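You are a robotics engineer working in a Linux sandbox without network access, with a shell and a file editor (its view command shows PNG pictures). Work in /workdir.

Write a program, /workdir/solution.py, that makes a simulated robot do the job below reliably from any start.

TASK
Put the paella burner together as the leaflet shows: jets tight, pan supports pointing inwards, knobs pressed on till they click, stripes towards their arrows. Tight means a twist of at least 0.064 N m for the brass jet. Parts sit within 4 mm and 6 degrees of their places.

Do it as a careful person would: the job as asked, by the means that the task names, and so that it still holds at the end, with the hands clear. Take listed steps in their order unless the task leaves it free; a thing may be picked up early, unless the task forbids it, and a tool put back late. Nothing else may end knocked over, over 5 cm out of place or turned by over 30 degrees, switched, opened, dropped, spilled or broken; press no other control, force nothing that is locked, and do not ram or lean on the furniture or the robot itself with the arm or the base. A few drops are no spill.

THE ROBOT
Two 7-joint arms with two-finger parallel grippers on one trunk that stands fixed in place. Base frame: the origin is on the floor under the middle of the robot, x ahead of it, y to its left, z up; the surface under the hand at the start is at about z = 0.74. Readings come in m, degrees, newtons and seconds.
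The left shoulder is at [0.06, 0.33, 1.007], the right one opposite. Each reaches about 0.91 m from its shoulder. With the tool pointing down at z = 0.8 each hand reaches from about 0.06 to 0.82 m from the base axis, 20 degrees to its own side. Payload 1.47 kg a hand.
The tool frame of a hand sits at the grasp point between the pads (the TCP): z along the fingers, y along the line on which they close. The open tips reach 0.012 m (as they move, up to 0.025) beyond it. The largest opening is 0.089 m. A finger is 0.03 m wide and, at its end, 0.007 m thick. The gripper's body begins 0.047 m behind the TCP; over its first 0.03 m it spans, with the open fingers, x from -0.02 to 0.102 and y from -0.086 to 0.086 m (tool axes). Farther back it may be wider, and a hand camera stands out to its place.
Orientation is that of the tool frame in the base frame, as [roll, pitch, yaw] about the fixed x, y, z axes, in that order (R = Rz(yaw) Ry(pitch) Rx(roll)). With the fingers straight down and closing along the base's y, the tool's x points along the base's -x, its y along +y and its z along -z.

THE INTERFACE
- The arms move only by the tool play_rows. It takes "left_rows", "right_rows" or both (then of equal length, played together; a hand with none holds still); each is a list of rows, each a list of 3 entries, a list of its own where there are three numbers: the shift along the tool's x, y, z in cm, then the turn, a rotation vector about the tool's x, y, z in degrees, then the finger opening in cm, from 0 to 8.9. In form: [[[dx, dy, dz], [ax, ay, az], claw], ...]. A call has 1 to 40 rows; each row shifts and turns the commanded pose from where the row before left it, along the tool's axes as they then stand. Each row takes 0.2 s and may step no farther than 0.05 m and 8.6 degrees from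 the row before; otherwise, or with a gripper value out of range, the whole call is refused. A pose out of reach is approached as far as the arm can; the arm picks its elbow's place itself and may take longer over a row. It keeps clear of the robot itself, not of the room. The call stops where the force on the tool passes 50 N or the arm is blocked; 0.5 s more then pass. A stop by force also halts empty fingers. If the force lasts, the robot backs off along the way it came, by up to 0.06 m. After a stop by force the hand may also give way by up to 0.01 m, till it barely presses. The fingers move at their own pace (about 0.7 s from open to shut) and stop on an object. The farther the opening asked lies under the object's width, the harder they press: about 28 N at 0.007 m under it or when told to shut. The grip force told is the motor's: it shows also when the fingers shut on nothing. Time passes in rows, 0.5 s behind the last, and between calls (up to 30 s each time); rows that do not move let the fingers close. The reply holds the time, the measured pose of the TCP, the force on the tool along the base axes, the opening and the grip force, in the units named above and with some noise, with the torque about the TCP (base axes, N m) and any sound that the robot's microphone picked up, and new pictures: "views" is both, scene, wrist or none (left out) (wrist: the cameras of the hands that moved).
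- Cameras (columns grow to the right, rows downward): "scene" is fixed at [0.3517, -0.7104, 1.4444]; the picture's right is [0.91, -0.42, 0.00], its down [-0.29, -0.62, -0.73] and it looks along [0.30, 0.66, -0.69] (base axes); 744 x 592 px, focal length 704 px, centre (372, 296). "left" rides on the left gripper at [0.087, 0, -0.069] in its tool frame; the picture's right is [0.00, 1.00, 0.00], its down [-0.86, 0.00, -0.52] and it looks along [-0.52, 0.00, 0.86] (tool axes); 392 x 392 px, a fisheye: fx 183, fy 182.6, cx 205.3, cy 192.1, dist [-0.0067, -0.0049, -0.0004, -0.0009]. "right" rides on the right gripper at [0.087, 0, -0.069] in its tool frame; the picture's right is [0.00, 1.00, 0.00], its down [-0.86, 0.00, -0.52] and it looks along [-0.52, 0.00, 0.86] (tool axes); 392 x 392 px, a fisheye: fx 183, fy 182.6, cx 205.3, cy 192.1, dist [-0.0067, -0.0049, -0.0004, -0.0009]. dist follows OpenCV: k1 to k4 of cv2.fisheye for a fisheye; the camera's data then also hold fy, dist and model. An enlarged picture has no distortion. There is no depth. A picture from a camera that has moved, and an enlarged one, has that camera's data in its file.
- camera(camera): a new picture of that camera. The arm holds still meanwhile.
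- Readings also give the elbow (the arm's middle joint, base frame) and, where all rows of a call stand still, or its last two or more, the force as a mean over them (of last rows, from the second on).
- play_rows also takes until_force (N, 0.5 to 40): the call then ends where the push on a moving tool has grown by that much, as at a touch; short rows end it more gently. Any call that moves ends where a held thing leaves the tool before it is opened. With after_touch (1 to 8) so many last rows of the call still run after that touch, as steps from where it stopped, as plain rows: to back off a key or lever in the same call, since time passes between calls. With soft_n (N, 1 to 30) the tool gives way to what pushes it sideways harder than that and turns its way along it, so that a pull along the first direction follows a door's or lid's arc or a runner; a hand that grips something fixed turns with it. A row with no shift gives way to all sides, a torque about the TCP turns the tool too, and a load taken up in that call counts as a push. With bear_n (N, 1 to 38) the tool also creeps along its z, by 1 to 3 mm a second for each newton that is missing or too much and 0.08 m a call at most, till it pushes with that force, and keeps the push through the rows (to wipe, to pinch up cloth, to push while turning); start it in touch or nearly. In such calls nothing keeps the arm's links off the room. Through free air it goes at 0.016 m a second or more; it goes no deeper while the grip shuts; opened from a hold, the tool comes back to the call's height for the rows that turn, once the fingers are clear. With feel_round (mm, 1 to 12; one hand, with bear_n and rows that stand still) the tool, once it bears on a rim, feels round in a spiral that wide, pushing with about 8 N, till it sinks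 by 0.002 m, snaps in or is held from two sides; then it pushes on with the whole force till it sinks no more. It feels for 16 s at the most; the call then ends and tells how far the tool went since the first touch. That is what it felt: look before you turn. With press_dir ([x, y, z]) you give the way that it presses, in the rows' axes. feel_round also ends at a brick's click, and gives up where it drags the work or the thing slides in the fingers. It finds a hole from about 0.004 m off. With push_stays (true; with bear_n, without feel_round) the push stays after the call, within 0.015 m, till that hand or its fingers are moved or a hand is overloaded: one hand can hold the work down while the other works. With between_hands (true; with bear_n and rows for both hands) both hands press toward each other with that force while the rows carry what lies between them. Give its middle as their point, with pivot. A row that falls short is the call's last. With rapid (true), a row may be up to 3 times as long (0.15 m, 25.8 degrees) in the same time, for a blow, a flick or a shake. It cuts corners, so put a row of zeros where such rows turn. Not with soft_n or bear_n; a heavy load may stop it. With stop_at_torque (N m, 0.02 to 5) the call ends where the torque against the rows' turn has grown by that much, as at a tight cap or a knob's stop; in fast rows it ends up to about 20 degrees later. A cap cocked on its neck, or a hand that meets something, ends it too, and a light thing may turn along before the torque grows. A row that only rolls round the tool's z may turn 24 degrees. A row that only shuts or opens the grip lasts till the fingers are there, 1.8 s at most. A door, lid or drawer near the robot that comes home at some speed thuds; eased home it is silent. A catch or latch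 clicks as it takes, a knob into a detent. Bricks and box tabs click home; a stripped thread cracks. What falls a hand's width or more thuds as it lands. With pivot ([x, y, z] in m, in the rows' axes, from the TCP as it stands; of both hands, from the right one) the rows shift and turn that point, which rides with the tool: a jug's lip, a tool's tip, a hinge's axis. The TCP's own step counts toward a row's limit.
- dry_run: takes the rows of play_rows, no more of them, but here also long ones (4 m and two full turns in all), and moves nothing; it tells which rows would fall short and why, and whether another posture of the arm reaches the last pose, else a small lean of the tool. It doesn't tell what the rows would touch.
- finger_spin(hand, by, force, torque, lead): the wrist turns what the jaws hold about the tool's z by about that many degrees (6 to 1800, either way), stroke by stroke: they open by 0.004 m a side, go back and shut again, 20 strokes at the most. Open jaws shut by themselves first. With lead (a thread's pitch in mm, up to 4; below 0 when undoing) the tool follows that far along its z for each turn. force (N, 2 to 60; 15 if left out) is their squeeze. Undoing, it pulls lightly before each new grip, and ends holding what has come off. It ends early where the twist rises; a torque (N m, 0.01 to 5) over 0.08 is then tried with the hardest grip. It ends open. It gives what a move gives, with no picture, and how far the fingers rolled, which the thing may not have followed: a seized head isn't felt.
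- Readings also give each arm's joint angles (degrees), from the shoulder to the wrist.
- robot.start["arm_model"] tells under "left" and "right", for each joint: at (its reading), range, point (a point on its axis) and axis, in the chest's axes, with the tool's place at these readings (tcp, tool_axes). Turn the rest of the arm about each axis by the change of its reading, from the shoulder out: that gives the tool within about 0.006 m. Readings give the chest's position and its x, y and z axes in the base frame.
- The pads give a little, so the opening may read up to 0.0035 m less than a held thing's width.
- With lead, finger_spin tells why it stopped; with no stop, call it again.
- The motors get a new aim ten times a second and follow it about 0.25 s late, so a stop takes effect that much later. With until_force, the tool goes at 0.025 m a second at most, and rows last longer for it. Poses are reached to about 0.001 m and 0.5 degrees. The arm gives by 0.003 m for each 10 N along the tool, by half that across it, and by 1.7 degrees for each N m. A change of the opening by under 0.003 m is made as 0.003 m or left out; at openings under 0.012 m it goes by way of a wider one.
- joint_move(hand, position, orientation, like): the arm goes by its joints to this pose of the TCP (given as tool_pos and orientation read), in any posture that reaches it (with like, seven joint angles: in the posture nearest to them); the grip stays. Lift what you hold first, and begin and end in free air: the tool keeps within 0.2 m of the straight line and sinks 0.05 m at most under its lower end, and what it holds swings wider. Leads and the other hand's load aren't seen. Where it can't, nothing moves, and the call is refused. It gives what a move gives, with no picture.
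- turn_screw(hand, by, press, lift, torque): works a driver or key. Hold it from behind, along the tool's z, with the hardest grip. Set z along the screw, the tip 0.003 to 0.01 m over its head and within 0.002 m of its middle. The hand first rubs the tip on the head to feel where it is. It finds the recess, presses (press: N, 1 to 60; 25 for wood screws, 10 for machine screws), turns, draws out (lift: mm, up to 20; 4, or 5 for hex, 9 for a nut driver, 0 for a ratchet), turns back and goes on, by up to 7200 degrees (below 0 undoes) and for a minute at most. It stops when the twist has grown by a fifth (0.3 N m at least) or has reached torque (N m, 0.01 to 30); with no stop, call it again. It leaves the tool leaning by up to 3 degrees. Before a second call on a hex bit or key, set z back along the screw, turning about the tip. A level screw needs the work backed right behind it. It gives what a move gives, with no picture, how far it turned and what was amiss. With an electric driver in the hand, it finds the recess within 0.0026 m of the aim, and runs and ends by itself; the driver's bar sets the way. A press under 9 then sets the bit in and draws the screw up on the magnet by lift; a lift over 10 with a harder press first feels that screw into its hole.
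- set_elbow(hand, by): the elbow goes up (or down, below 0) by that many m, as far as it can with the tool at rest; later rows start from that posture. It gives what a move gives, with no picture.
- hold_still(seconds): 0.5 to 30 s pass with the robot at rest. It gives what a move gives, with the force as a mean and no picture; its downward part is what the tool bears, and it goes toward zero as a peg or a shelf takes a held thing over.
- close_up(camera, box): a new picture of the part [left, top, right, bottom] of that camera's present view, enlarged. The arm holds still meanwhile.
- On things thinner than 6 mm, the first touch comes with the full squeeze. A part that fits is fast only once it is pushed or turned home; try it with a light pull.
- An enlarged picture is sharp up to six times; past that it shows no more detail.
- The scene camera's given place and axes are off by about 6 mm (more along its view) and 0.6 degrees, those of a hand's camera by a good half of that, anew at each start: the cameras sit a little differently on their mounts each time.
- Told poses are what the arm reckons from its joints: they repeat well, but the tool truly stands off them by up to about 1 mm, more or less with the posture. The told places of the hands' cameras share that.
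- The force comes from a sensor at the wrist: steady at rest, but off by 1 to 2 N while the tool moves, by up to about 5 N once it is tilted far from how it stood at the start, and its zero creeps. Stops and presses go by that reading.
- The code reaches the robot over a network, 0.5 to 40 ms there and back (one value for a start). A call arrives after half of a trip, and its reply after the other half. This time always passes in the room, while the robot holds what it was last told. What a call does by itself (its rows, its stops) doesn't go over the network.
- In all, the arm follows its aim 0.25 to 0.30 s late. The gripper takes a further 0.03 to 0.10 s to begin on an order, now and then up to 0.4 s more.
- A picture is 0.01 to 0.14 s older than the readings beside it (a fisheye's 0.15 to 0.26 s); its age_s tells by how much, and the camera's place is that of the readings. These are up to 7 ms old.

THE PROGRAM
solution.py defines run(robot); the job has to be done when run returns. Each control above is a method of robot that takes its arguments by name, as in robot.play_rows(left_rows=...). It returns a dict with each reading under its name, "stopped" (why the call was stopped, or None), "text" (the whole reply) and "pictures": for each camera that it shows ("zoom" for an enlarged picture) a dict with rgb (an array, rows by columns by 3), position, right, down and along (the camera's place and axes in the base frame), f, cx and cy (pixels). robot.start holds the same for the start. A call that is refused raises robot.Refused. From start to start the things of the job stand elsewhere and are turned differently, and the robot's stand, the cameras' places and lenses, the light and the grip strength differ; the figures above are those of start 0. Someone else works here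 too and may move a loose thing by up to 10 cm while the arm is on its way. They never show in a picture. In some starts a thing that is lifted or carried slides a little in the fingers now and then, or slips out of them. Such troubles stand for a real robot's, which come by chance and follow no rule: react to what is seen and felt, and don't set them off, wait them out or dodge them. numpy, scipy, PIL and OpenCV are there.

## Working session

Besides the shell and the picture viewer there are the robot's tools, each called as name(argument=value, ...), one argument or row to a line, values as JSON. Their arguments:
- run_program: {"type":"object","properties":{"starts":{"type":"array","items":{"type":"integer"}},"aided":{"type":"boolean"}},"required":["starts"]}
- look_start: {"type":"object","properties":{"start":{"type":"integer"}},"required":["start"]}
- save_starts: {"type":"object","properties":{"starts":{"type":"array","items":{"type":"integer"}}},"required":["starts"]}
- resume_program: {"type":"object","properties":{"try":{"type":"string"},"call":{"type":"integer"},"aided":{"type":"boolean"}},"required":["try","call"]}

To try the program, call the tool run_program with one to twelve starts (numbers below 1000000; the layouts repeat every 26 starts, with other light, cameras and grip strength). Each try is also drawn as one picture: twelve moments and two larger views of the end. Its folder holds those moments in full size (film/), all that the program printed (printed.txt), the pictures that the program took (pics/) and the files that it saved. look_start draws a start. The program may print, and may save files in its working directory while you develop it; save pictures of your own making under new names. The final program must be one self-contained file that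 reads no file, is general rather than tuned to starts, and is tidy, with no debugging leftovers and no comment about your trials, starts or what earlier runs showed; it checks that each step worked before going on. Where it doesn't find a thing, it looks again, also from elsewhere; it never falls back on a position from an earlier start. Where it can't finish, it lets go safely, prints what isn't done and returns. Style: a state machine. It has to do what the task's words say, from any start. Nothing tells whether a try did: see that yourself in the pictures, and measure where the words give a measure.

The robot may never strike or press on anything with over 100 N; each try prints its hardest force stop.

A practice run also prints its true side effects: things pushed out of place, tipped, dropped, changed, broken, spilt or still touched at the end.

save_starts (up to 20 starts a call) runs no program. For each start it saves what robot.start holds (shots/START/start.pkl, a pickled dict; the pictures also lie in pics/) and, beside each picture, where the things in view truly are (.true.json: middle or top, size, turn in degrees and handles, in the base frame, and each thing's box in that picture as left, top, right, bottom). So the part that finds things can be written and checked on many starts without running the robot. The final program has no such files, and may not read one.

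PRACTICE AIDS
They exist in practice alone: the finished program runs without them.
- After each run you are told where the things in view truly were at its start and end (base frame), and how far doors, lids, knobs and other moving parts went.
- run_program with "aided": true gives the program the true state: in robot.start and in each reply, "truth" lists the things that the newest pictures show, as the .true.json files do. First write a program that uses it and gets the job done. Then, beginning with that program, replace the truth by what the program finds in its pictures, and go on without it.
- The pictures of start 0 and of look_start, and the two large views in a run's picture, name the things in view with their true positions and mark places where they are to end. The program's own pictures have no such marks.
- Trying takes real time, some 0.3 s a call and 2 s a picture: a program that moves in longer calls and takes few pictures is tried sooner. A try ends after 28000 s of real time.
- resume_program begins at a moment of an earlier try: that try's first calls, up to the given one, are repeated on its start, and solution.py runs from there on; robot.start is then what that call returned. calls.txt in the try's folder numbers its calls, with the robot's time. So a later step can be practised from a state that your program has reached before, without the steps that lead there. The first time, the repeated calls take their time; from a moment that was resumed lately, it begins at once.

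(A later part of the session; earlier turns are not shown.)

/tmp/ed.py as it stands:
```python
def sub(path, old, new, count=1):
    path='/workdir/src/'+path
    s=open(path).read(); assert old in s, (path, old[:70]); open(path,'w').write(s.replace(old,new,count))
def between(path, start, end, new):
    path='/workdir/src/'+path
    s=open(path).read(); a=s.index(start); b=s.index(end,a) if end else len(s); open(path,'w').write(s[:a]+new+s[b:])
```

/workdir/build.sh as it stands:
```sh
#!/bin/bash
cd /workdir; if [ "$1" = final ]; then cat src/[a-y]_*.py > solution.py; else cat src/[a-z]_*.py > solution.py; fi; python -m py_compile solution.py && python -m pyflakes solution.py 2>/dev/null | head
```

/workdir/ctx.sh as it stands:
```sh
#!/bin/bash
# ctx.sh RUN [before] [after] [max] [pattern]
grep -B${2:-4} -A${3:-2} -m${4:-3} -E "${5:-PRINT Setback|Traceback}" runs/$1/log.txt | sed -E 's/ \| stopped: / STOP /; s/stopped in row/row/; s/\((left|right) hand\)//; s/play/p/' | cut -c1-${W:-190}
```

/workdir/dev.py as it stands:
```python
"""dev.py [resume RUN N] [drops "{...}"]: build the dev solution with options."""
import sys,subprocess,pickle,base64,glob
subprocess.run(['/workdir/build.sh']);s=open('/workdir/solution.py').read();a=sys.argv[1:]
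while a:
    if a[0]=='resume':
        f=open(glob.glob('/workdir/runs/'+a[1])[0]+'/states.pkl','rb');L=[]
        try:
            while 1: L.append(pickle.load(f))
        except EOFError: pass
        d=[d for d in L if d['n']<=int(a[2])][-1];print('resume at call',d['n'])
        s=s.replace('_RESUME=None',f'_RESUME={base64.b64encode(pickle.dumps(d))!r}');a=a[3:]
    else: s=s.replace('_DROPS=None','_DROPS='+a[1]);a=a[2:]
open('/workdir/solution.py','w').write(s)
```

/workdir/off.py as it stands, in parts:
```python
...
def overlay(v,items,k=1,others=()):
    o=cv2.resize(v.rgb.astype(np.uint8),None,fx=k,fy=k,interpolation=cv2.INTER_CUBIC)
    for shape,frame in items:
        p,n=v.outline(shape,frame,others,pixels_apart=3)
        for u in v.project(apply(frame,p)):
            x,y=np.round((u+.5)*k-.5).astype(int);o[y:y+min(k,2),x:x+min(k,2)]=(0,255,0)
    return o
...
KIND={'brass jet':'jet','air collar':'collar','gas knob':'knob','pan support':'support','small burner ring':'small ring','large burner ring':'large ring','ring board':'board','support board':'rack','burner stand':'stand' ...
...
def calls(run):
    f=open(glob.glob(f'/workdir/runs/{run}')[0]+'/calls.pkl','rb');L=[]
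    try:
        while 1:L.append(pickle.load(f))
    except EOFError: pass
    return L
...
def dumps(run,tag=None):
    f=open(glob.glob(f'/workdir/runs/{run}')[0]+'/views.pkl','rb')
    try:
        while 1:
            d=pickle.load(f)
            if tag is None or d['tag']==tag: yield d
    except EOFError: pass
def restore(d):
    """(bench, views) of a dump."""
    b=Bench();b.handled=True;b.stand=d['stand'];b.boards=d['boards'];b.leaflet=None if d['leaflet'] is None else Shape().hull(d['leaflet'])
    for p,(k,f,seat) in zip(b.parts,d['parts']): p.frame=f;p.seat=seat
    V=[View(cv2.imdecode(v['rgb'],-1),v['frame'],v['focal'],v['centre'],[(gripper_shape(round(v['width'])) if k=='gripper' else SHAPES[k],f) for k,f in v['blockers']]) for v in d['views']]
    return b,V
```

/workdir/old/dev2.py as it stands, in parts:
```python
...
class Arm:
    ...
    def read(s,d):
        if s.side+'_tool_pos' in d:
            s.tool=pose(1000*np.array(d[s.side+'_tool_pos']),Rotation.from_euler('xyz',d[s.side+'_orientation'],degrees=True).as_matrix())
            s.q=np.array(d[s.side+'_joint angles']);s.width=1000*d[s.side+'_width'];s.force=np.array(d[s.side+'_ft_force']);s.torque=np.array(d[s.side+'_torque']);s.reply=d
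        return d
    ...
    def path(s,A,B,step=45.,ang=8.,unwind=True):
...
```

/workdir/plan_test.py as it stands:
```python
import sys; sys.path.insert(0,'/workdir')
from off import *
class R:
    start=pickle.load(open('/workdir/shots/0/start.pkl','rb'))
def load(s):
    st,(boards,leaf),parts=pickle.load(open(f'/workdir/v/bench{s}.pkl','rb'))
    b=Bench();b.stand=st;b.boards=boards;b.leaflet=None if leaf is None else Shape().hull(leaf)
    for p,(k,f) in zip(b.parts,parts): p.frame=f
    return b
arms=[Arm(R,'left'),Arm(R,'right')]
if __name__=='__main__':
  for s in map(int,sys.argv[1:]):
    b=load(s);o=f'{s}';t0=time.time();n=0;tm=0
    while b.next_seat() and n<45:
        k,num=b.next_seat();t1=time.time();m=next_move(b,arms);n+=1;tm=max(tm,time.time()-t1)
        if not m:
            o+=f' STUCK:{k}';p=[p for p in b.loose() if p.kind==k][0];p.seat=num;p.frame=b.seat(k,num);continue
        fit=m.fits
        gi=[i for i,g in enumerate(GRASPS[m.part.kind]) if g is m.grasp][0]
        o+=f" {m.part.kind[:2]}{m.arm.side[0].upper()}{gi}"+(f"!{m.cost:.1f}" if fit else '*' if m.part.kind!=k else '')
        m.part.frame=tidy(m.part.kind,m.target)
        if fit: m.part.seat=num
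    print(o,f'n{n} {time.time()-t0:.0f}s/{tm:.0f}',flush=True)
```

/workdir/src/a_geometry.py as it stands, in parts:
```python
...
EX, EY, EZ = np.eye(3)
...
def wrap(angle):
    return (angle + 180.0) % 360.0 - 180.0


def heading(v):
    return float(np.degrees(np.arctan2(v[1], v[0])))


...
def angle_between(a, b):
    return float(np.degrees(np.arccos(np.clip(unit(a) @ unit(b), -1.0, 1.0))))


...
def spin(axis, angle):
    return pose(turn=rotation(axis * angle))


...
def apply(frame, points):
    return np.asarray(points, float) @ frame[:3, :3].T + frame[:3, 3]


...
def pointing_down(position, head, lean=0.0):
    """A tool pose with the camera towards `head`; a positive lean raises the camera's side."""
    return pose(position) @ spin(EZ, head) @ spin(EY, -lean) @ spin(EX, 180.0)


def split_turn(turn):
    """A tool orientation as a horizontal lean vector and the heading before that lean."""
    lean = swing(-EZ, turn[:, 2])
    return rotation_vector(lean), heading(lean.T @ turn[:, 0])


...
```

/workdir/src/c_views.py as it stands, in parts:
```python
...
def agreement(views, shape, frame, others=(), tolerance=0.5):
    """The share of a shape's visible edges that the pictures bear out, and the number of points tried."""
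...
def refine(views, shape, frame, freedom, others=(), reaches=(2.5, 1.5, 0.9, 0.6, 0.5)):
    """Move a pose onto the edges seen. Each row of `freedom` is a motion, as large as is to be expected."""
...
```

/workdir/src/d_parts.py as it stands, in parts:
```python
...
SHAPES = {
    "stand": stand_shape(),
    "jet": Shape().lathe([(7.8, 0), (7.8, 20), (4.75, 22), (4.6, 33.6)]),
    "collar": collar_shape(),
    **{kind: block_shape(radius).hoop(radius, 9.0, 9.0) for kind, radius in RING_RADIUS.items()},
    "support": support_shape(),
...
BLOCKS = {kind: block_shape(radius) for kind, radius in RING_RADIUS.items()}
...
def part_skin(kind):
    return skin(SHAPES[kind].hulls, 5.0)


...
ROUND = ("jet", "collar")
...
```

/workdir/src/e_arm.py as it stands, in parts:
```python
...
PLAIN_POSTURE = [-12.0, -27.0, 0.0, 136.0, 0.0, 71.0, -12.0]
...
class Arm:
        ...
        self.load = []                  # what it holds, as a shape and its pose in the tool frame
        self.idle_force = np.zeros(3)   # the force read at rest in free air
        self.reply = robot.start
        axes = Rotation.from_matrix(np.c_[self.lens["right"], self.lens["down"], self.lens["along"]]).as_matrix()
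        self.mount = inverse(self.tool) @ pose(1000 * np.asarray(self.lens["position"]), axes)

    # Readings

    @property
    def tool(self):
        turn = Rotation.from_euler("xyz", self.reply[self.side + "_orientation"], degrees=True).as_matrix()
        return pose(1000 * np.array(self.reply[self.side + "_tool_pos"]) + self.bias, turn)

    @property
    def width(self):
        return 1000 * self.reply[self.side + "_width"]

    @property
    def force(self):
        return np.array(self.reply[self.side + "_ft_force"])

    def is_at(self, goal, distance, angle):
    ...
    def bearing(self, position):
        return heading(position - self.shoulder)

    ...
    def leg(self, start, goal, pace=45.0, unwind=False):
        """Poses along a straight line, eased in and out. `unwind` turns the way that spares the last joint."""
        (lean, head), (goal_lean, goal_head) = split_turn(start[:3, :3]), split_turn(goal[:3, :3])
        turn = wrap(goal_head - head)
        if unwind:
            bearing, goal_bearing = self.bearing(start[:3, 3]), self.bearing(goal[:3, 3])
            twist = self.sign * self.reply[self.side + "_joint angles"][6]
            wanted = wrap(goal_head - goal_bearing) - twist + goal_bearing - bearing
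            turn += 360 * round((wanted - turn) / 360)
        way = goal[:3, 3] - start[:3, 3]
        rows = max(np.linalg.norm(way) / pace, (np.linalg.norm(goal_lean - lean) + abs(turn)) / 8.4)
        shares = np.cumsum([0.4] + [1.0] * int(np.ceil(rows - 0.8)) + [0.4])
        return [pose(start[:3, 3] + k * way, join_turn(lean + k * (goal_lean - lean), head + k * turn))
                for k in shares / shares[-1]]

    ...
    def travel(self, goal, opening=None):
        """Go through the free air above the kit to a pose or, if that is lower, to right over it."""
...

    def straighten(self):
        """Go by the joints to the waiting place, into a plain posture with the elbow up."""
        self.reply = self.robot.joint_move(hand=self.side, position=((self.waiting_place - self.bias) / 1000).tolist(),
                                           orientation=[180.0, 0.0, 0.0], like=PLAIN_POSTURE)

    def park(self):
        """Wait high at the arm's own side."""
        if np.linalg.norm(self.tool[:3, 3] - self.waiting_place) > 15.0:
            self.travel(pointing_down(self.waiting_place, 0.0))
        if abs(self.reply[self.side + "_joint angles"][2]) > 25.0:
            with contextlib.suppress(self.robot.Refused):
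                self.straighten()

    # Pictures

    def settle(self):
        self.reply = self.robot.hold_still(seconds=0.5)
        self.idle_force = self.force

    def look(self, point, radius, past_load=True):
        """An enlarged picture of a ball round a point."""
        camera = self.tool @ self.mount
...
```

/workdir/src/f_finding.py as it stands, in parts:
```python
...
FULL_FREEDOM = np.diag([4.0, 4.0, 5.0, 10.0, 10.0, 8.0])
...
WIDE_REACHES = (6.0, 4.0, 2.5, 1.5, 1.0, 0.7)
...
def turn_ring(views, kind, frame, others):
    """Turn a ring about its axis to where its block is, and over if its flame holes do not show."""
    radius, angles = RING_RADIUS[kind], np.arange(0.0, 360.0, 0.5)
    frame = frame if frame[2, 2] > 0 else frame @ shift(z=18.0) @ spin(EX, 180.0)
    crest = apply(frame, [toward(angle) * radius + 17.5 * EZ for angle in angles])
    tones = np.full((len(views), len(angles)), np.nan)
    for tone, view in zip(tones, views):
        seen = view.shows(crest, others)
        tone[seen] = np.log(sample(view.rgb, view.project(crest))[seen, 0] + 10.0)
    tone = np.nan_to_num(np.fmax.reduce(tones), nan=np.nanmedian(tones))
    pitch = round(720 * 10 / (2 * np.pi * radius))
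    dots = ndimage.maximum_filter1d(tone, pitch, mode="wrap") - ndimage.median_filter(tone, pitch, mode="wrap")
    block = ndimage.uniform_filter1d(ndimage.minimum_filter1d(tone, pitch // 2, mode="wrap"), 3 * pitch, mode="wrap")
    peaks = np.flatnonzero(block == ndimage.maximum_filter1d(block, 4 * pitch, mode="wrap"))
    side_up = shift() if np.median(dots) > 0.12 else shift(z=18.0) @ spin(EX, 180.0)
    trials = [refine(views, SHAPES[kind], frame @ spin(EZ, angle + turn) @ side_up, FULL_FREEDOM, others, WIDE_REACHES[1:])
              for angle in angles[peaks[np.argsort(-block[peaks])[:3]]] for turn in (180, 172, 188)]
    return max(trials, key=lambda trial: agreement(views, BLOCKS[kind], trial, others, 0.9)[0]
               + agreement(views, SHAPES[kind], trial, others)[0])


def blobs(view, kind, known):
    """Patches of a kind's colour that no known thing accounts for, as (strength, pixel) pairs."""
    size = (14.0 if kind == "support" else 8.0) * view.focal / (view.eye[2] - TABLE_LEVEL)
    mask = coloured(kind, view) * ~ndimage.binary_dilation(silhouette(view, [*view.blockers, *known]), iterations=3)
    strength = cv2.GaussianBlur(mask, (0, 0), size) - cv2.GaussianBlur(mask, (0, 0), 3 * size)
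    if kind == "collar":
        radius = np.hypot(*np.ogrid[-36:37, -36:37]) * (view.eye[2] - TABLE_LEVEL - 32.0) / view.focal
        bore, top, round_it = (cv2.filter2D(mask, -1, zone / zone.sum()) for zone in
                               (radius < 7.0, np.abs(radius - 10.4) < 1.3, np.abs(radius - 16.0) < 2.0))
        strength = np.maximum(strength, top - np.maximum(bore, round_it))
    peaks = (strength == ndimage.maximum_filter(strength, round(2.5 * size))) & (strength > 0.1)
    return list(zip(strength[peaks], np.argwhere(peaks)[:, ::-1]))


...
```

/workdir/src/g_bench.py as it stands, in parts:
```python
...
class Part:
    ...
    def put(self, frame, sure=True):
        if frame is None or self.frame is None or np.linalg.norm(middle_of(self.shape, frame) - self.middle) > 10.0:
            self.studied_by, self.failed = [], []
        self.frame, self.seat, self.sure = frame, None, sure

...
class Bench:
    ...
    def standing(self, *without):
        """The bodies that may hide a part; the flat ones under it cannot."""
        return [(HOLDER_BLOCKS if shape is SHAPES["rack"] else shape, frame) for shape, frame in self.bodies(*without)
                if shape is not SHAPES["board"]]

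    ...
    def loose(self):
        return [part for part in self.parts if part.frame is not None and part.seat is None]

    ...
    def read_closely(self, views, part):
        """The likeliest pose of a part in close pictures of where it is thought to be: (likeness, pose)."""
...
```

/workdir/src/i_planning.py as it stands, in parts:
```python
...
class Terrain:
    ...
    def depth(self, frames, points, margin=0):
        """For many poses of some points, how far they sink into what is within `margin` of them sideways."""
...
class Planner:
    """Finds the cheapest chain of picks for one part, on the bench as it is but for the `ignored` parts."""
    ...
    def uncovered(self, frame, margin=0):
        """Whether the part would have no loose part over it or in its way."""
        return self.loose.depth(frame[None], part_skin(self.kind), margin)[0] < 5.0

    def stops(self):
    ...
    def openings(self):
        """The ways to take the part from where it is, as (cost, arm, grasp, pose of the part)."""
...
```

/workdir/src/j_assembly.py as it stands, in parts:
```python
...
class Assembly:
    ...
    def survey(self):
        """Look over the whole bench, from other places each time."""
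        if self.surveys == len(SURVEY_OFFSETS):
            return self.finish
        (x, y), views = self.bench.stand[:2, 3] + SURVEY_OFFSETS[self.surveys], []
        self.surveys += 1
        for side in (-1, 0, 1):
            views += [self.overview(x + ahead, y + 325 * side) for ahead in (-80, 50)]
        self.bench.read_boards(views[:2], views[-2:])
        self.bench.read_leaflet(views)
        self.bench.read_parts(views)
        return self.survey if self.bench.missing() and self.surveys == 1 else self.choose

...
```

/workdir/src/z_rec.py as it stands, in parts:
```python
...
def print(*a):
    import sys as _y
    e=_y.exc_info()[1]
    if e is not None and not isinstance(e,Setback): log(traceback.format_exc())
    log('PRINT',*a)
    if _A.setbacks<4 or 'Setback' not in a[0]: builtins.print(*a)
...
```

run_program(
  starts=[26,43,48,50,32,33,35],
  aided=true,
)

```text
start 26: the program ran to its end; ended at 1157 s after 522 calls; force stops 0; side effects: none; picture: runs/027_start26/film.png
truly, at the start (base frame, m): burner stand middle [0.657, -0.033, 0.768], turned -91.0 degrees; air collar middle [0.52, 0.439, 0.751], turned 171.0 degrees; large burner ring middle [0.672, 0.406, 0.759], turned -178.0 degrees; air collar middle [0.559, 0.34, 0.762], turned -164.0 degrees; small burner ring middle [0.709, 0.212, 0.759], turned -144.0 degrees; pan support middle [0.712, -0.279, 0.788], turned -92.0 degrees; pan support middle [0.642, -0.277, 0.788], turned -92.0 degrees; pan support middle [0.708, -0.399, 0.788], turned -92.0 degrees; pan support middle [0.638, -0.397, 0.788], turned -92.0 degrees; brass jet middle [0.586, -0.365, 0.758], turned -113.0 degrees; gas knob middle [0.468, -0.287, 0.762], turned -95.0 degrees; brass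 jet middle [0.549, -0.274, 0.758], turned 152.0 degrees; gas knob middle [0.538, -0.386, 0.762], turned -66.0 degrees; support board middle [0.595, -0.33, 0.76], turned -92.0 degrees; ring board middle [0.64, 0.279, 0.745], turned -89.0 degrees
truly, at the end (base frame, m): burner stand middle [0.657, -0.033, 0.768], turned -91.0 degrees; air collar middle [0.588, -0.032, 0.772], turned 142.0 degrees; large burner ring middle [0.681, -0.032, 0.793], turned -90.0 degrees; air collar middle [0.635, -0.033, 0.772], turned 135.0 degrees; small burner ring middle [0.682, -0.033, 0.793], turned -90.0 degrees; pan support middle [0.614, -0.097, 0.797], turned -136.0 degrees; pan support middle [0.616, 0.033, 0.797], turned 134.0 degrees; pan support middle [0.744, -0.1, 0.797], turned -46.0 degrees; pan support middle [0.746, 0.03, 0.797], turned 44.0 degrees; brass jet middle [0.588, -0.032, 0.777], turned 51.0 degrees; gas knob middle [0.526, -0.063, 0.79], turned -91.0 degrees; brass jet middle [0.635, -0.032, 0.777], turned 59.0 degrees; gas knob middle [0.528, 0.001, 0.79], turned -91.0 degrees; support board middle [0.595, -0.33, 0.76], turned -92.0 degrees; ring board middle [0.64, 0.279, 0.745], turned -89.0 degrees
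The burner is put together.

start 43: the program ran to its end; ended at 1417 s after 608 calls; force stops 0; side effects: none; picture: runs/027_start43/film.png
truly, at the start (base frame, m): burner stand middle [0.693, 0.084, 0.768], turned -87.0 degrees; air collar middle [0.505, 0.408, 0.751], turned -93.0 degrees; large burner ring middle [0.732, 0.432, 0.759], turned -83.0 degrees; air collar middle [0.604, 0.379, 0.762], turned -120.0 degrees; small burner ring middle [0.732, 0.432, 0.759], turned -83.0 degrees; pan support middle [0.798, -0.231, 0.788], turned -100.0 degrees; pan support middle [0.729, -0.218, 0.788], turned -100.0 degrees; pan support middle [0.777, -0.349, 0.788], turned -100.0 degrees; pan support middle [0.708, -0.336, 0.788], turned -100.0 degrees; brass jet middle [0.637, -0.281, 0.758], turned 48.0 degrees; gas knob middle [0.536, -0.171, 0.762], turned -170.0 degrees; brass jet middle [0.825, -0.27, 0.758], turned -178.0 degrees; gas knob middle [0.548, -0.253, 0.762], turned -87.0 degrees; support board middle [0.676, -0.264, 0.76], turned -100.0 degrees
truly, at the end (base frame, m): burner stand middle [0.693, 0.084, 0.768], turned -87.0 degrees; air collar middle [0.623, 0.082, 0.772], turned 70.0 degrees; large burner ring middle [0.716, 0.084, 0.793], turned -88.0 degrees; air collar middle [0.671, 0.083, 0.772], turned -146.0 degrees; small burner ring middle [0.717, 0.085, 0.793], turned -88.0 degrees; pan support middle [0.778, 0.153, 0.797], turned 48.0 degrees; pan support middle [0.653, 0.018, 0.797], turned -132.0 degrees; pan support middle [0.783, 0.023, 0.797], turned -42.0 degrees; pan support middle [0.648, 0.148, 0.797], turned 138.0 degrees; brass jet middle [0.671, 0.083, 0.777], turned -81.0 degrees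; gas knob middle [0.564, 0.047, 0.79], turned -87.0 degrees; gas knob middle [0.561, 0.11, 0.79], turned -87.0 degrees; ring board middle [0.69, 0.427, 0.745], turned -83.0 degrees; support board middle [0.675, -0.263, 0.76], turned -100.0 degrees
The burner is put together.

start 48: the program ran to its end; ended at 1315 s after 587 calls; force stops 0; side effects: none; picture: runs/027_start48/film.png
truly, at the start (base frame, m): burner stand middle [0.637, -0.025, 0.768], turned -93.0 degrees; air collar middle [0.46, 0.324, 0.762], turned 135.0 degrees; large burner ring middle [0.631, 0.31, 0.759], turned 44.0 degrees; air collar middle [0.456, 0.421, 0.762], turned -115.0 degrees; small burner ring middle [0.65, 0.291, 0.759], turned -91.0 degrees; pan support middle [0.74, -0.268, 0.788], turned -90.0 degrees; pan support middle [0.67, -0.268, 0.788], turned -90.0 degrees; pan support middle [0.74, -0.388, 0.788], turned -90.0 degrees; pan support middle [0.67, -0.388, 0.788], turned -90.0 degrees; brass jet middle [0.635, -0.28, 0.758], turned 99.0 degrees; gas knob middle [0.588, -0.329, 0.762], turned -144.0 degrees; brass jet middle [0.713, -0.381, 0.758], turned 10.0 degrees; gas knob middle [0.484, -0.365, 0.762], turned 35.0 degrees; ring board middle [0.608, 0.292, 0.745], turned -91.0 degrees
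truly, at the end (base frame, m): burner stand middle [0.637, -0.025, 0.768], turned -93.0 degrees; air collar middle [0.568, -0.021, 0.772], turned 132.0 degrees; large burner ring middle [0.661, -0.027, 0.793], turned -94.0 degrees; air collar middle [0.614, -0.023, 0.772], turned 144.0 degrees; small burner ring middle [0.66, -0.027, 0.793], turned -94.0 degrees; pan support middle [0.72, -0.095, 0.797], turned -48.0 degrees; pan support middle [0.598, 0.043, 0.797], turned 132.0 degrees; pan support middle [0.591, -0.087, 0.797], turned -138.0 degrees; pan support middle [0.729, 0.035, 0.797], turned 42.0 degrees; brass jet middle [0.615, -0.023, 0.777], turned -43.0 degrees; gas knob middle [0.509, 0.015, 0.79], turned -94.0 degrees; brass jet middle [0.568, -0.02, 0.777], turned -57.0 degrees; gas knob middle [0.505, -0.049, 0.79], turned -94.0 degrees; ring board middle [0.608, 0.292, 0.745], turned -91.0 degrees; support board middle [0.625, -0.322, 0.76], turned -90.0 degrees
Setback: the part slipped out of the left hand.
The burner is put together.

start 50: the program ran to its end; ended at 1286 s after 556 calls; force stops 0; side effects: none; picture: runs/027_start50/film.png
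truly, at the start (base frame, m): burner stand middle [0.607, 0.077, 0.768], turned -94.0 degrees; air collar middle [0.485, 0.383, 0.762], turned -10.0 degrees; large burner ring middle [0.639, 0.43, 0.759], turned -83.0 degrees; air collar middle [0.414, 0.397, 0.751], turned 98.0 degrees; small burner ring middle [0.639, 0.43, 0.759], turned -83.0 degrees; pan support middle [0.703, -0.169, 0.788], turned -91.0 degrees; pan support middle [0.633, -0.168, 0.788], turned -91.0 degrees; pan support middle [0.702, -0.289, 0.788], turned -91.0 degrees; pan support middle [0.632, -0.288, 0.788], turned -91.0 degrees; brass jet middle [0.604, -0.19, 0.758], turned -35.0 degrees; gas knob middle [0.431, -0.218, 0.762], turned -62.0 degrees; brass jet middle [0.564, -0.194, 0.758], turned -7.0 degrees; gas knob middle [0.584, -0.272, 0.762], turned -168.0 degrees; ring board middle [0.597, 0.425, 0.745], turned -83.0 degrees; support board middle [0.588, -0.222, 0.76], turned -91.0 degrees; burner leaflet middle [0.931, 0.085, 0.873], turned -84.0 degrees
truly, at the end (base frame, m): burner stand middle [0.607, 0.078, 0.768], turned -94.0 degrees; air collar middle [0.586, 0.079, 0.772], turned -15.0 degrees; large burner ring middle [0.631, 0.075, 0.793], turned -94.0 degrees; air collar middle [0.538, 0.082, 0.772], turned 19.0 degrees; small burner ring middle [0.63, 0.075, 0.793], turned -94.0 degrees; pan support middle [0.561, 0.015, 0.797], turned -139.0 degrees; pan support middle [0.699, 0.137, 0.797], turned 41.0 degrees; pan support middle [0.57, 0.145, 0.797], turned 131.0 degrees; pan support middle [0.691, 0.007, 0.797], turned -49.0 degrees; brass jet middle [0.538, 0.082, 0.777], turned -12.0 degrees; gas knob middle [0.476, 0.054, 0.79], turned -94.0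 degrees; brass jet middle [0.585, 0.079, 0.777], turned 36.0 degrees; gas knob middle [0.479, 0.118, 0.79], turned -93.0 degrees; ring board middle [0.597, 0.425, 0.745], turned -83.0 degrees; support board middle [0.588, -0.222, 0.76], turned -91.0 degrees
The burner is put together.

start 32: the program ran to its end; ended at 1391 s after 599 calls; force stops 0; side effects: none; picture: runs/027_start32/film.png
truly, at the start (base frame, m): burner stand middle [0.605, 0.13, 0.768], turned -89.0 degrees; air collar middle [0.52, 0.492, 0.762], turned 86.0 degrees; large burner ring middle [0.692, 0.471, 0.759], turned -98.0 degrees; air collar middle [0.563, 0.496, 0.762], turned -177.0 degrees; small burner ring middle [0.692, 0.471, 0.759], turned -98.0 degrees; pan support middle [0.74, -0.118, 0.788], turned -90.0 degrees; pan support middle [0.67, -0.118, 0.788], turned -90.0 degrees; pan support middle [0.74, -0.238, 0.788], turned -90.0 degrees; pan support middle [0.67, -0.238, 0.788], turned -90.0 degrees; brass jet middle [0.776, -0.169, 0.758], turned -161.0 degrees; gas knob middle [0.505, -0.235, 0.762], turned -94.0 degrees; brass jet middle [0.774, -0.133, 0.758], turned -126.0 degrees; gas knob middle [0.62, -0.136, 0.762], turned -103.0 degrees; ring board middle [0.65, 0.477, 0.745], turned -98.0 degrees
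truly, at the end (base frame, m): burner stand middle [0.605, 0.13, 0.768], turned -89.0 degrees; air collar middle [0.536, 0.129, 0.772], turned 36.0 degrees; large burner ring middle [0.628, 0.131, 0.793], turned -89.0 degrees; air collar middle [0.583, 0.13, 0.772], turned -172.0 degrees; small burner ring middle [0.629, 0.131, 0.793], turned -88.0 degrees; pan support middle [0.692, 0.196, 0.797], turned 46.0 degrees; pan support middle [0.562, 0.195, 0.797], turned 136.0 degrees; pan support middle [0.693, 0.066, 0.797], turned -44.0 degrees; pan support middle [0.564, 0.064, 0.797], turned -134.0 degrees; gas knob middle [0.475, 0.096, 0.79], turned -89.0 degrees; brass jet middle [0.536, 0.129, 0.777], turned -72.0 degrees; gas knob middle [0.474, 0.16, 0.79], turned -89.0 degrees; ring board middle [0.65, 0.477, 0.745], turned -98.0 degrees; support board middle [0.625, -0.172, 0.76], turned -90.0 degrees
Setback: the fingers did not close on the knob.
The burner is put together.

start 33: the program ran to its end; ended at 1359 s after 582 calls; force stops 0; side effects: none; picture: runs/027_start33/film.png
truly, at the start (base frame, m): burner stand middle [0.7, -0.023, 0.768], turned -90.0 degrees; air collar middle [0.575, 0.238, 0.762], turned -104.0 degrees; large burner ring middle [0.742, 0.303, 0.759], turned -89.0 degrees; air collar middle [0.533, 0.382, 0.762], turned 23.0 degrees; small burner ring middle [0.743, 0.287, 0.759], turned -85.0 degrees; pan support middle [0.79, -0.268, 0.788], turned -90.0 degrees; pan support middle [0.72, -0.268, 0.788], turned -90.0 degrees; pan support middle [0.79, -0.388, 0.788], turned -90.0 degrees; pan support middle [0.72, -0.388, 0.788], turned -90.0 degrees; brass jet middle [0.758, -0.289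, 0.758], turned 35.0 degrees; gas knob middle [0.587, -0.25, 0.762], turned -54.0 degrees; brass jet middle [0.629, -0.382, 0.758], turned 66.0 degrees; gas knob middle [0.581, -0.37, 0.762], turned -148.0 degrees
truly, at the end (base frame, m): burner stand middle [0.7, -0.023, 0.768], turned -90.0 degrees; air collar middle [0.677, -0.023, 0.772], turned -73.0 degrees; large burner ring middle [0.723, -0.024, 0.793], turned -91.0 degrees; air collar middle [0.631, -0.023, 0.772], turned -6.0 degrees; small burner ring middle [0.723, -0.024, 0.793], turned -90.0 degrees; pan support middle [0.658, -0.088, 0.797], turned -135.0 degrees; pan support middle [0.788, 0.042, 0.797], turned 45.0 degrees; pan support middle [0.658, 0.042, 0.797], turned 135.0 degrees; pan support middle [0.788, -0.088, 0.797], turned -45.0 degrees; brass jet middle [0.631, -0.023, 0.777], turned 11.0 degrees; gas knob middle [0.57, 0.009, 0.79], turned -90.0 degrees; brass jet middle [0.678, -0.023, 0.777], turned 9.0 degrees; gas knob middle [0.57, -0.055, 0.79], turned -90.0 degrees; support board middle [0.675, -0.322, 0.76], turned -90.0 degrees; ring board middle [0.701, 0.283, 0.745], turned -85.0 degrees
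The burner is put together.

start 35: the program ran to its end; ended at 1138 s after 554 calls; force stops 0; side effects: none; picture: runs/027_start35/film.png
truly, at the start (base frame, m): burner stand middle [0.71, 0.122, 0.768], turned -87.0 degrees; air collar middle [0.549, 0.549, 0.762], turned 136.0 degrees; large burner ring middle [0.697, 0.571, 0.765], turned 63.0 degrees; air collar middle [0.505, 0.437, 0.751], turned -78.0 degrees; small burner ring middle [0.752, 0.464, 0.759], turned -98.0 degrees; pan support middle [0.79, -0.118, 0.788], turned -90.0 degrees; pan support middle [0.72, -0.118, 0.788], turned -90.0 degrees; pan support middle [0.79, -0.238, 0.788], turned -90.0 degrees; pan support middle [0.72, -0.238, 0.788], turned -90.0 degrees; brass jet middle [0.625, -0.208, 0.758], turned -56.0 degrees; gas knob middle [0.676, -0.223, 0.762], turned -126.0 degrees; brass jet middle [0.757, -0.226, 0.758], turned -48.0 degrees; gas knob middle [0.756, -0.123, 0.762], turned 173.0 degrees; ring board middle [0.685, 0.458, 0.745], turned -83.0 degrees; support board middle [0.675, -0.173, 0.76], turned -90.0 degrees
truly, at the end (base frame, m): burner stand middle [0.71, 0.122, 0.768], turned -87.0 degrees; air collar middle [0.689, 0.121, 0.772], turned 109.0 degrees; large burner ring middle [0.697, 0.571, 0.765], turned 63.0 degrees; air collar middle [0.641, 0.118, 0.772], turned 175.0 degrees; small burner ring middle [0.752, 0.463, 0.759], turned -98.0 degrees; pan support middle [0.79, -0.118, 0.788], turned -90.0 degrees; pan support middle [0.72, -0.118, 0.788], turned -90.0 degrees; pan support middle [0.79, -0.238, 0.788], turned -90.0 degrees; pan support middle [0.638, 0.017, 0.797], turned 48.0 degrees; brass jet middle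 [0.688, 0.121, 0.777], turned -36.0 degrees; gas knob middle [0.676, -0.223, 0.762], turned -126.0 degrees; brass jet middle [0.641, 0.118, 0.777], turned -82.0 degrees; gas knob middle [0.756, -0.123, 0.762], turned 173.0 degrees; ring board middle [0.685, 0.458, 0.745], turned -83.0 degrees; support board middle [0.675, -0.173, 0.76], turned -90.0 degrees
Setback: it found no way there; nothing moved.
Not fitted: 1 x small ring, 1 x large ring, 4 x support, 2 x knob.
```

```bash
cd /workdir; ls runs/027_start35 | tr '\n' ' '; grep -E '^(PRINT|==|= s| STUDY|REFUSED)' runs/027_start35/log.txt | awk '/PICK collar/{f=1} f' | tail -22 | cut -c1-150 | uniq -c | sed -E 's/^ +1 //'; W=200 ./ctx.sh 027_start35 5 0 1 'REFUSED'
```

```text
calls.pkl calls.txt film film.png log.txt pics printed.txt solution.py states.pkl views.pkl == 707s PICK collar left g0 cost 0.0 fits True -> [688.2 120.5 772.] t0 h3
 STUDY collar [505.3 437.6 752.] t90 h-168 TRUTH d[-0.3 -0.6 -1.] t90 y-78.0 moved [-0.2 -0. -0.] like 0.97
== 767s PICK collar left g11 cost 2.4 fits False -> [653.5 343.5 762.] t90 h157
 STUDY collar [654.5 344.1 762.] t90 h157 TRUTH d[-0.5 -0.1 -1.] t90 y-113.0 moved [0. -0.2 0.4] like 0.95
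== 816s PICK collar left g4 cost 1.2 fits True -> [641.3 118.2 772.] t0 h-177
REFUSED joint_move it found no way there; nothing moved
PRINT Setback: it found no way there; nothing moved.
 STUDY collar [654.4 344. 761.5] t90 h158 TRUTH d[-0.4 -0. -0.5] t90 y-112.0 moved [-0.6 0.5 0.] like 0.94
== 872s PICK collar left g5 cost 1.6 fits True -> [641.3 118.2 772.] t0 h-162
 STUDY small ring [751.7 463.8 758.7] t2 h-118 TRUTH d[0.3 -0.8 0.3] t0 y-98.0 moved [0.1 0.1 -0.1] like 0.74
      6 = survey
PRINT Not fitted: 1 x small ring, 1 x large ring, 4 x support, 2 x knob.
 #309 833s l p1  [636.8 351.6 777.4] q [-31 32 23 122 134 29 -167] w22.1 f [0.7 -0.1 0.2] 
 #310 836s l p10 until=9.0 [636.7 351.9 812.5] q [-31 26 24 124 131 27 -161] w22.1 f [0.6 0.1 0.] 
 #311 838s l p7  [636.9 351.6 882.9] q [-35 16 30 126 121 22 -146] w22.1 f [0.6 -0.3 0.1] 
 #312 843s l p26  [626.6 150.7 888.] q [87 118 -111 123 121 90 -175] w22.1 f [0.4 -0.1 -0.3] left hand out of reach, approached as far as the arm can: row 21 (row 21: joint 2, 7 at its end (1 is at th
 #313 844s l p5  [627.1 151.2 948.3] q [81 116 -122 120 118 97 -175] w22.1 f [0.6 0.1 -0.1] 
REFUSED joint_move it found no way there; nothing moved
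```

```bash
cd /workdir && grep -A14 '^== 816s' runs/027_start35/log.txt | cut -c1-125 | sed -n '2,8p'; grep -A14 '^REFUSED' runs/027_start35/log.txt | cut -c1-150 | sed -n '3,12p'; cat > /tmp/r1.py <<'E'
import sys; sys.path.insert(0,'/workdir')
from plan_test import *
from PIL import Image
D=[d for d in dumps('027_start35','parts')]
for d in (D[1],D[-1]):
    print([(k,f[:3,3].round().tolist(),round(angle_between(f[:3,2],EZ)),round(heading(f[:3,0]))) for k,f,s in d['parts'] if 'ring' in k])
print([t for d in dumps('027_start35','study') for t in d['truth'] if 'large' in t['name']][-1])
b,V=restore(D[-1]);R=[p for p in b.parts if 'ring' in p.kind]
for p in R:
    P=Planner(b,arms,p);print(p.kind,P.uncovered(p.frame),len(P.openings()),P.loose.depth(p.frame[None],part_skin(p.kind)))
S=[d for d in dumps('027_start35','study')][-1];b2,V2=restore(S)
Image.fromarray(np.hstack([cv2.resize(overlay(v,[(p.shape,p.frame) for p in R]),(450,450)) for v in [V[-2],V2[0]]])).save('v/a.png')
E
python /tmp/r1.py
```

```text
 #305 822s l play21  [636.9 351.3 882.1] q [-35 16 30 126 121 22 -146] w33.3 f [0.7 -0.2 0.3] 
 #306 825s l play11 until=3.0 [637.3 351. 841.9] q [-33 22 27 125 126 25 -155] w33.3 f [0.8 0. 0.4] 
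 #307 828s l play10 until=3.0 [637.4 351.5 804.2] q [-32 28 25 124 132 27 -163] w33.3 f [0.6 -0.1 0.2] 
 #308 832s l play20 until=3.0 [636.9 351.6 777.4] q [-30 32 23 122 134 29 -167] w33.3 f [0.7 -0.1 0.4] 
 #309 833s l play1  [636.8 351.6 777.4] q [-31 32 23 122 134 29 -167] w22.1 f [0.7 -0.1 0.2] 
 #310 836s l play10 until=9.0 [636.7 351.9 812.5] q [-31 26 24 124 131 27 -161] w22.1 f [0.6 0.1 0.] 
 #311 838s l play7  [636.9 351.6 882.9] q [-35 16 30 126 121 22 -146] w22.1 f [0.6 -0.3 0.1] 
 File "solution.py", line 1766, in run
 state = state()
 File "solution.py", line 1919, in carry
 arm.travel(tool)
 ~~~~~~~~~~^^^^^^
 File "solution.py", line 766, in travel
 self.straighten()
 ~~~~~~~~~~~~~~~^^
 File "solution.py", line 825, in straighten
 self.reply = self.robot.joint_move(hand=self.side, position=((self.waiting_place - self.bias) / 1000).tolist(),
[('small ring', [751.0, 464.0, 750.0], 2, -118), ('large ring', [698.0, 570.0, 756.0], 10, 153)]
[('small ring', [751.0, 464.0, 750.0], 2, -118), ('large ring', [698.0, 570.0, 756.0], 10, 153)]
{'name': 'large burner ring', 'centre': [0.697, 0.571, 0.765], 'size': [0.208, 0.208, 0.025], 'yaw': 63.0, 'tilt': 10, 'foot_top_z': [0.727, 0.802]}
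small ring False 0 [41.8]
large ring False 0 [5.4]
```

View /workdir/v/a.png

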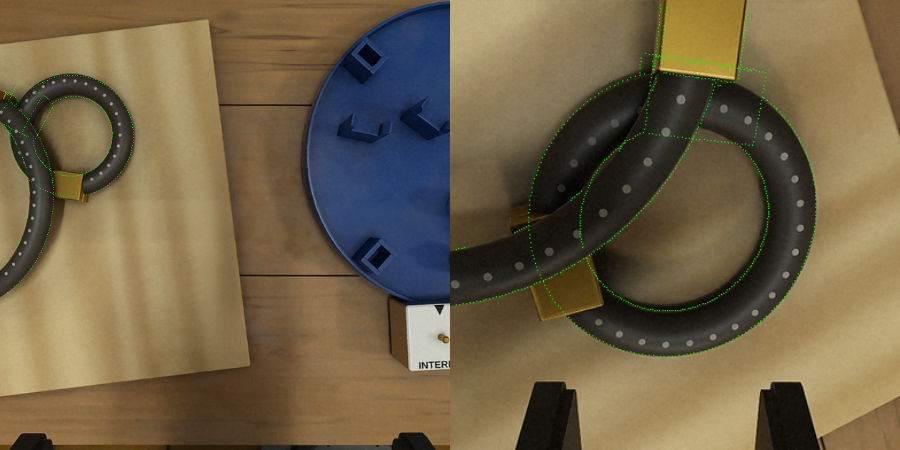

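```bash
cd /workdir
cat > /tmp/r2.py <<'E'
import sys; sys.path.insert(0,'/workdir')
from plan_test import *
import re
for side,A in zip(('left','right'),arms):
    X=[]
    for run in ('027_start35','027_start43','027_start48','026_start17'):
        f=open(f'runs/{run}/calls.pkl','rb')
        try:
            while 1:
                nm,k,d=pickle.load(f)
                if side+'_rows' in k and isinstance(d,dict):
                    A.reply=d;t=A.tool;q=np.array(d[side+'_joint angles']);X.append([wrap(split_turn(t[:3,:3])[1]-A.bearing(t[:3,3])-A.sign*q[6]),q[4]*np.cos(np.radians(q[5])),q[2],q[4]])
        except EOFError: pass
    X=np.array(X);c=np.linalg.lstsq(X[:,1:3],X[:,0],rcond=None)[0];print(side,len(X),c.round(2).tolist(),'max raw',np.abs(X[:,0]).max().round(),'max res',np.abs(X[:,0]-X[:,1:3]@c).max().round(),'q5 only',np.abs(X[:,0]-A.sign*X[:,1]).max().round())
S=[d for d in dumps('027_start35','study')][-1];b,V=restore(S);p=b.parts[S['part']];oth=b.standing(p);k=p.kind
for a in range(0,360,10):
    f=S['result']@spin(EZ,a)
    if a in (0,110,120):
        f=refine(V,SHAPES[k],f,FULL_FREEDOM,oth,WIDE_REACHES[1:]);print(a,round(heading(f[:3,0])),np.round(agreement(V,BLOCKS[k],f,oth,.9),2).tolist(),np.round(agreement(V,SHAPES[k],f,oth),2).tolist())
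E
python /tmp/r2.py
```

```text
left 1040 [1.02, -0.04] max raw 144.0 max res 80.0 q5 only 85.0
right 593 [-1.08, -0.01] max raw 44.0 max res 14.0 q5 only 14.0
0 -118 [0.22, 98.0] [0.62, 447.0]
110 -8 [0.69, 116.0] [0.73, 451.0]
120 1 [0.45, 128.0] [0.7, 457.0]
```

```bash
cd /workdir && cat > /tmp/e6.py <<'E'
exec(open('/tmp/ed.py').read())
sub('e_arm.py','''            twist = self.sign * self.reply[self.side + "_joint angles"][6]
''','''            roll, bend, last = self.joints[4:]
            twist = self.sign * (last + roll * np.cos(np.radians(bend)))
''')
sub('e_arm.py','''    @property
    def force(self):''','''    @property
    def joints(self):
        return self.reply[self.side + "_joint angles"]

    @property
    def force(self):''')
between('e_arm.py','    def straighten(self):','    # Pictures','''    def straighten(self):
        """Go by the joints to the waiting place, into a plain posture with the elbow up, if there is a way."""
        position = ((self.waiting_place - self.bias) / 1000).tolist()
        with contextlib.suppress(self.robot.Refused):
            self.reply = self.robot.joint_move(hand=self.side, position=position, orientation=[180.0, 0.0, 0.0],
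                                               like=PLAIN_POSTURE)

    def park(self):
        """Wait high at the arm's own side."""
        if np.linalg.norm(self.tool[:3, 3] - self.waiting_place) > 15.0:
            self.travel(pointing_down(self.waiting_place, 0.0))
        if abs(self.joints[2]) > 25.0:
            self.straighten()

''')
between('f_finding.py','''    trials = [refine(views, SHAPES[kind], frame @ spin(EZ, angle + turn)''','''def blobs''','''    bright = [angle + turn for angle in angles[peaks[np.argsort(-block[peaks])[:3]]] for turn in (180, 172, 188)]

    def fit(trial, tolerance=0.9):
        return agreement(views, BLOCKS[kind], trial, others, tolerance)[0]

    edged = sorted(range(0, 360, 3), key=lambda angle: -fit(frame @ spin(EZ, angle) @ side_up, 1.8))[:4]
    trials = [refine(views, SHAPES[kind], frame @ spin(EZ, angle) @ side_up, FULL_FREEDOM, others, WIDE_REACHES[1:])
              for angle in bright + edged]
    return max(trials, key=lambda trial: fit(trial) + agreement(views, SHAPES[kind], trial, others)[0])


''')
sub('i_planning.py','''        return self.loose.depth(frame[None], part_skin(self.kind), margin)[0] < 5.0
''','''        return self.loose.depth(frame[None], part_skin(self.kind), margin)[0] < (5.0 if margin else 10.0)
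''')
sub('j_assembly.py','''        """Look over the whole bench, from other places each time."""
''','''        """Look over the whole bench, from other places each time, and afresh if that gets nowhere."""
''')
sub('j_assembly.py','''        self.surveys += 1
''','''        self.surveys += 1
        for part in self.bench.loose() if self.surveys == 3 else ():
            part.put(None)
''')
E
python /tmp/e6.py; cat > /tmp/s1.py <<'E'
# re-run recorded close studies offline: s1.py PATTERN kinds half
exec(open('/workdir/off.py').read())
import collections
R=collections.defaultdict(list);pat=sys.argv[1];kinds=sys.argv[2].split(',');half=int(sys.argv[3])
C={'jet':[0,0,17],'collar':[0,0,12],'knob':[0,0,12],'support':[-24,0,38]}
for i,run in enumerate(sorted(glob.glob('runs/'+pat))):
  if i%2!=half: continue
  try:
    for d in dumps(run[5:],'study'):
        k=d['parts'][d['part']][0]
        if k[-4:] not in kinds: continue
        b,V=restore(d);p=b.parts[d['part']];t0=time.time();lk,f=b.read_closely(V,p);dt=time.time()-t0
        T=[t for t in d['truth'] if KIND.get(t['name'])==k];c=C.get(k,[0,0,9])
        if not T: continue
        t=min(T,key=lambda t:np.linalg.norm(np.array(t['centre'])*1000-apply(f,c)));e=np.array(t['centre'])*1000-apply(f,c)
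        if np.linalg.norm(e)>25 and lk<.5: continue
        ya=wrap(t['yaw']+90*(k!='support')-heading(f[:3,0])) if k not in ROUND and f[2,2]>.9 else 0
        R[k].append([np.linalg.norm(e),abs(ya),lk,dt])
        if np.linalg.norm(e)>3.5 or abs(ya)>3 or lk<0.6: print(run[5:],d['n'],k,e,'yaw',round(ya,1),'tilt',round(angle_between(f[:3,2],EZ)),t['tilt'],'like',round(lk,2),flush=True)
  except (FileNotFoundError,pickle.UnpicklingError): pass
for k,r in R.items(): r=np.array(r);print(k,len(r),'median',np.median(r,0).round(2).tolist(),'min like',r[:,2].min().round(2),'max t',r[:,3].max().round(1))
E
export OMP_NUM_THREADS=1; (timeout 570 python /tmp/s1.py '02[3-7]_*' ring 0 > /tmp/o1 & timeout 570 python /tmp/s1.py '02[3-7]_*' ring 1 > /tmp/o2; wait) 2>&1; cat /tmp/o1 /tmp/o2
```

```text
small ring 17 median [1.14, 0.36, 0.94, 2.89] min like 0.85 max t 3.3
large ring 13 median [0.8, 0.38, 0.82, 2.78] min like 0.68 max t 3.0
small ring 17 median [1.3, 0.45, 0.94, 2.71] min like 0.89 max t 3.3
large ring 17 median [1.2, 0.4, 0.81, 2.84] min like 0.71 max t 3.1
```

```bash
cd /workdir && python dev.py
```

```text
(no output)
```

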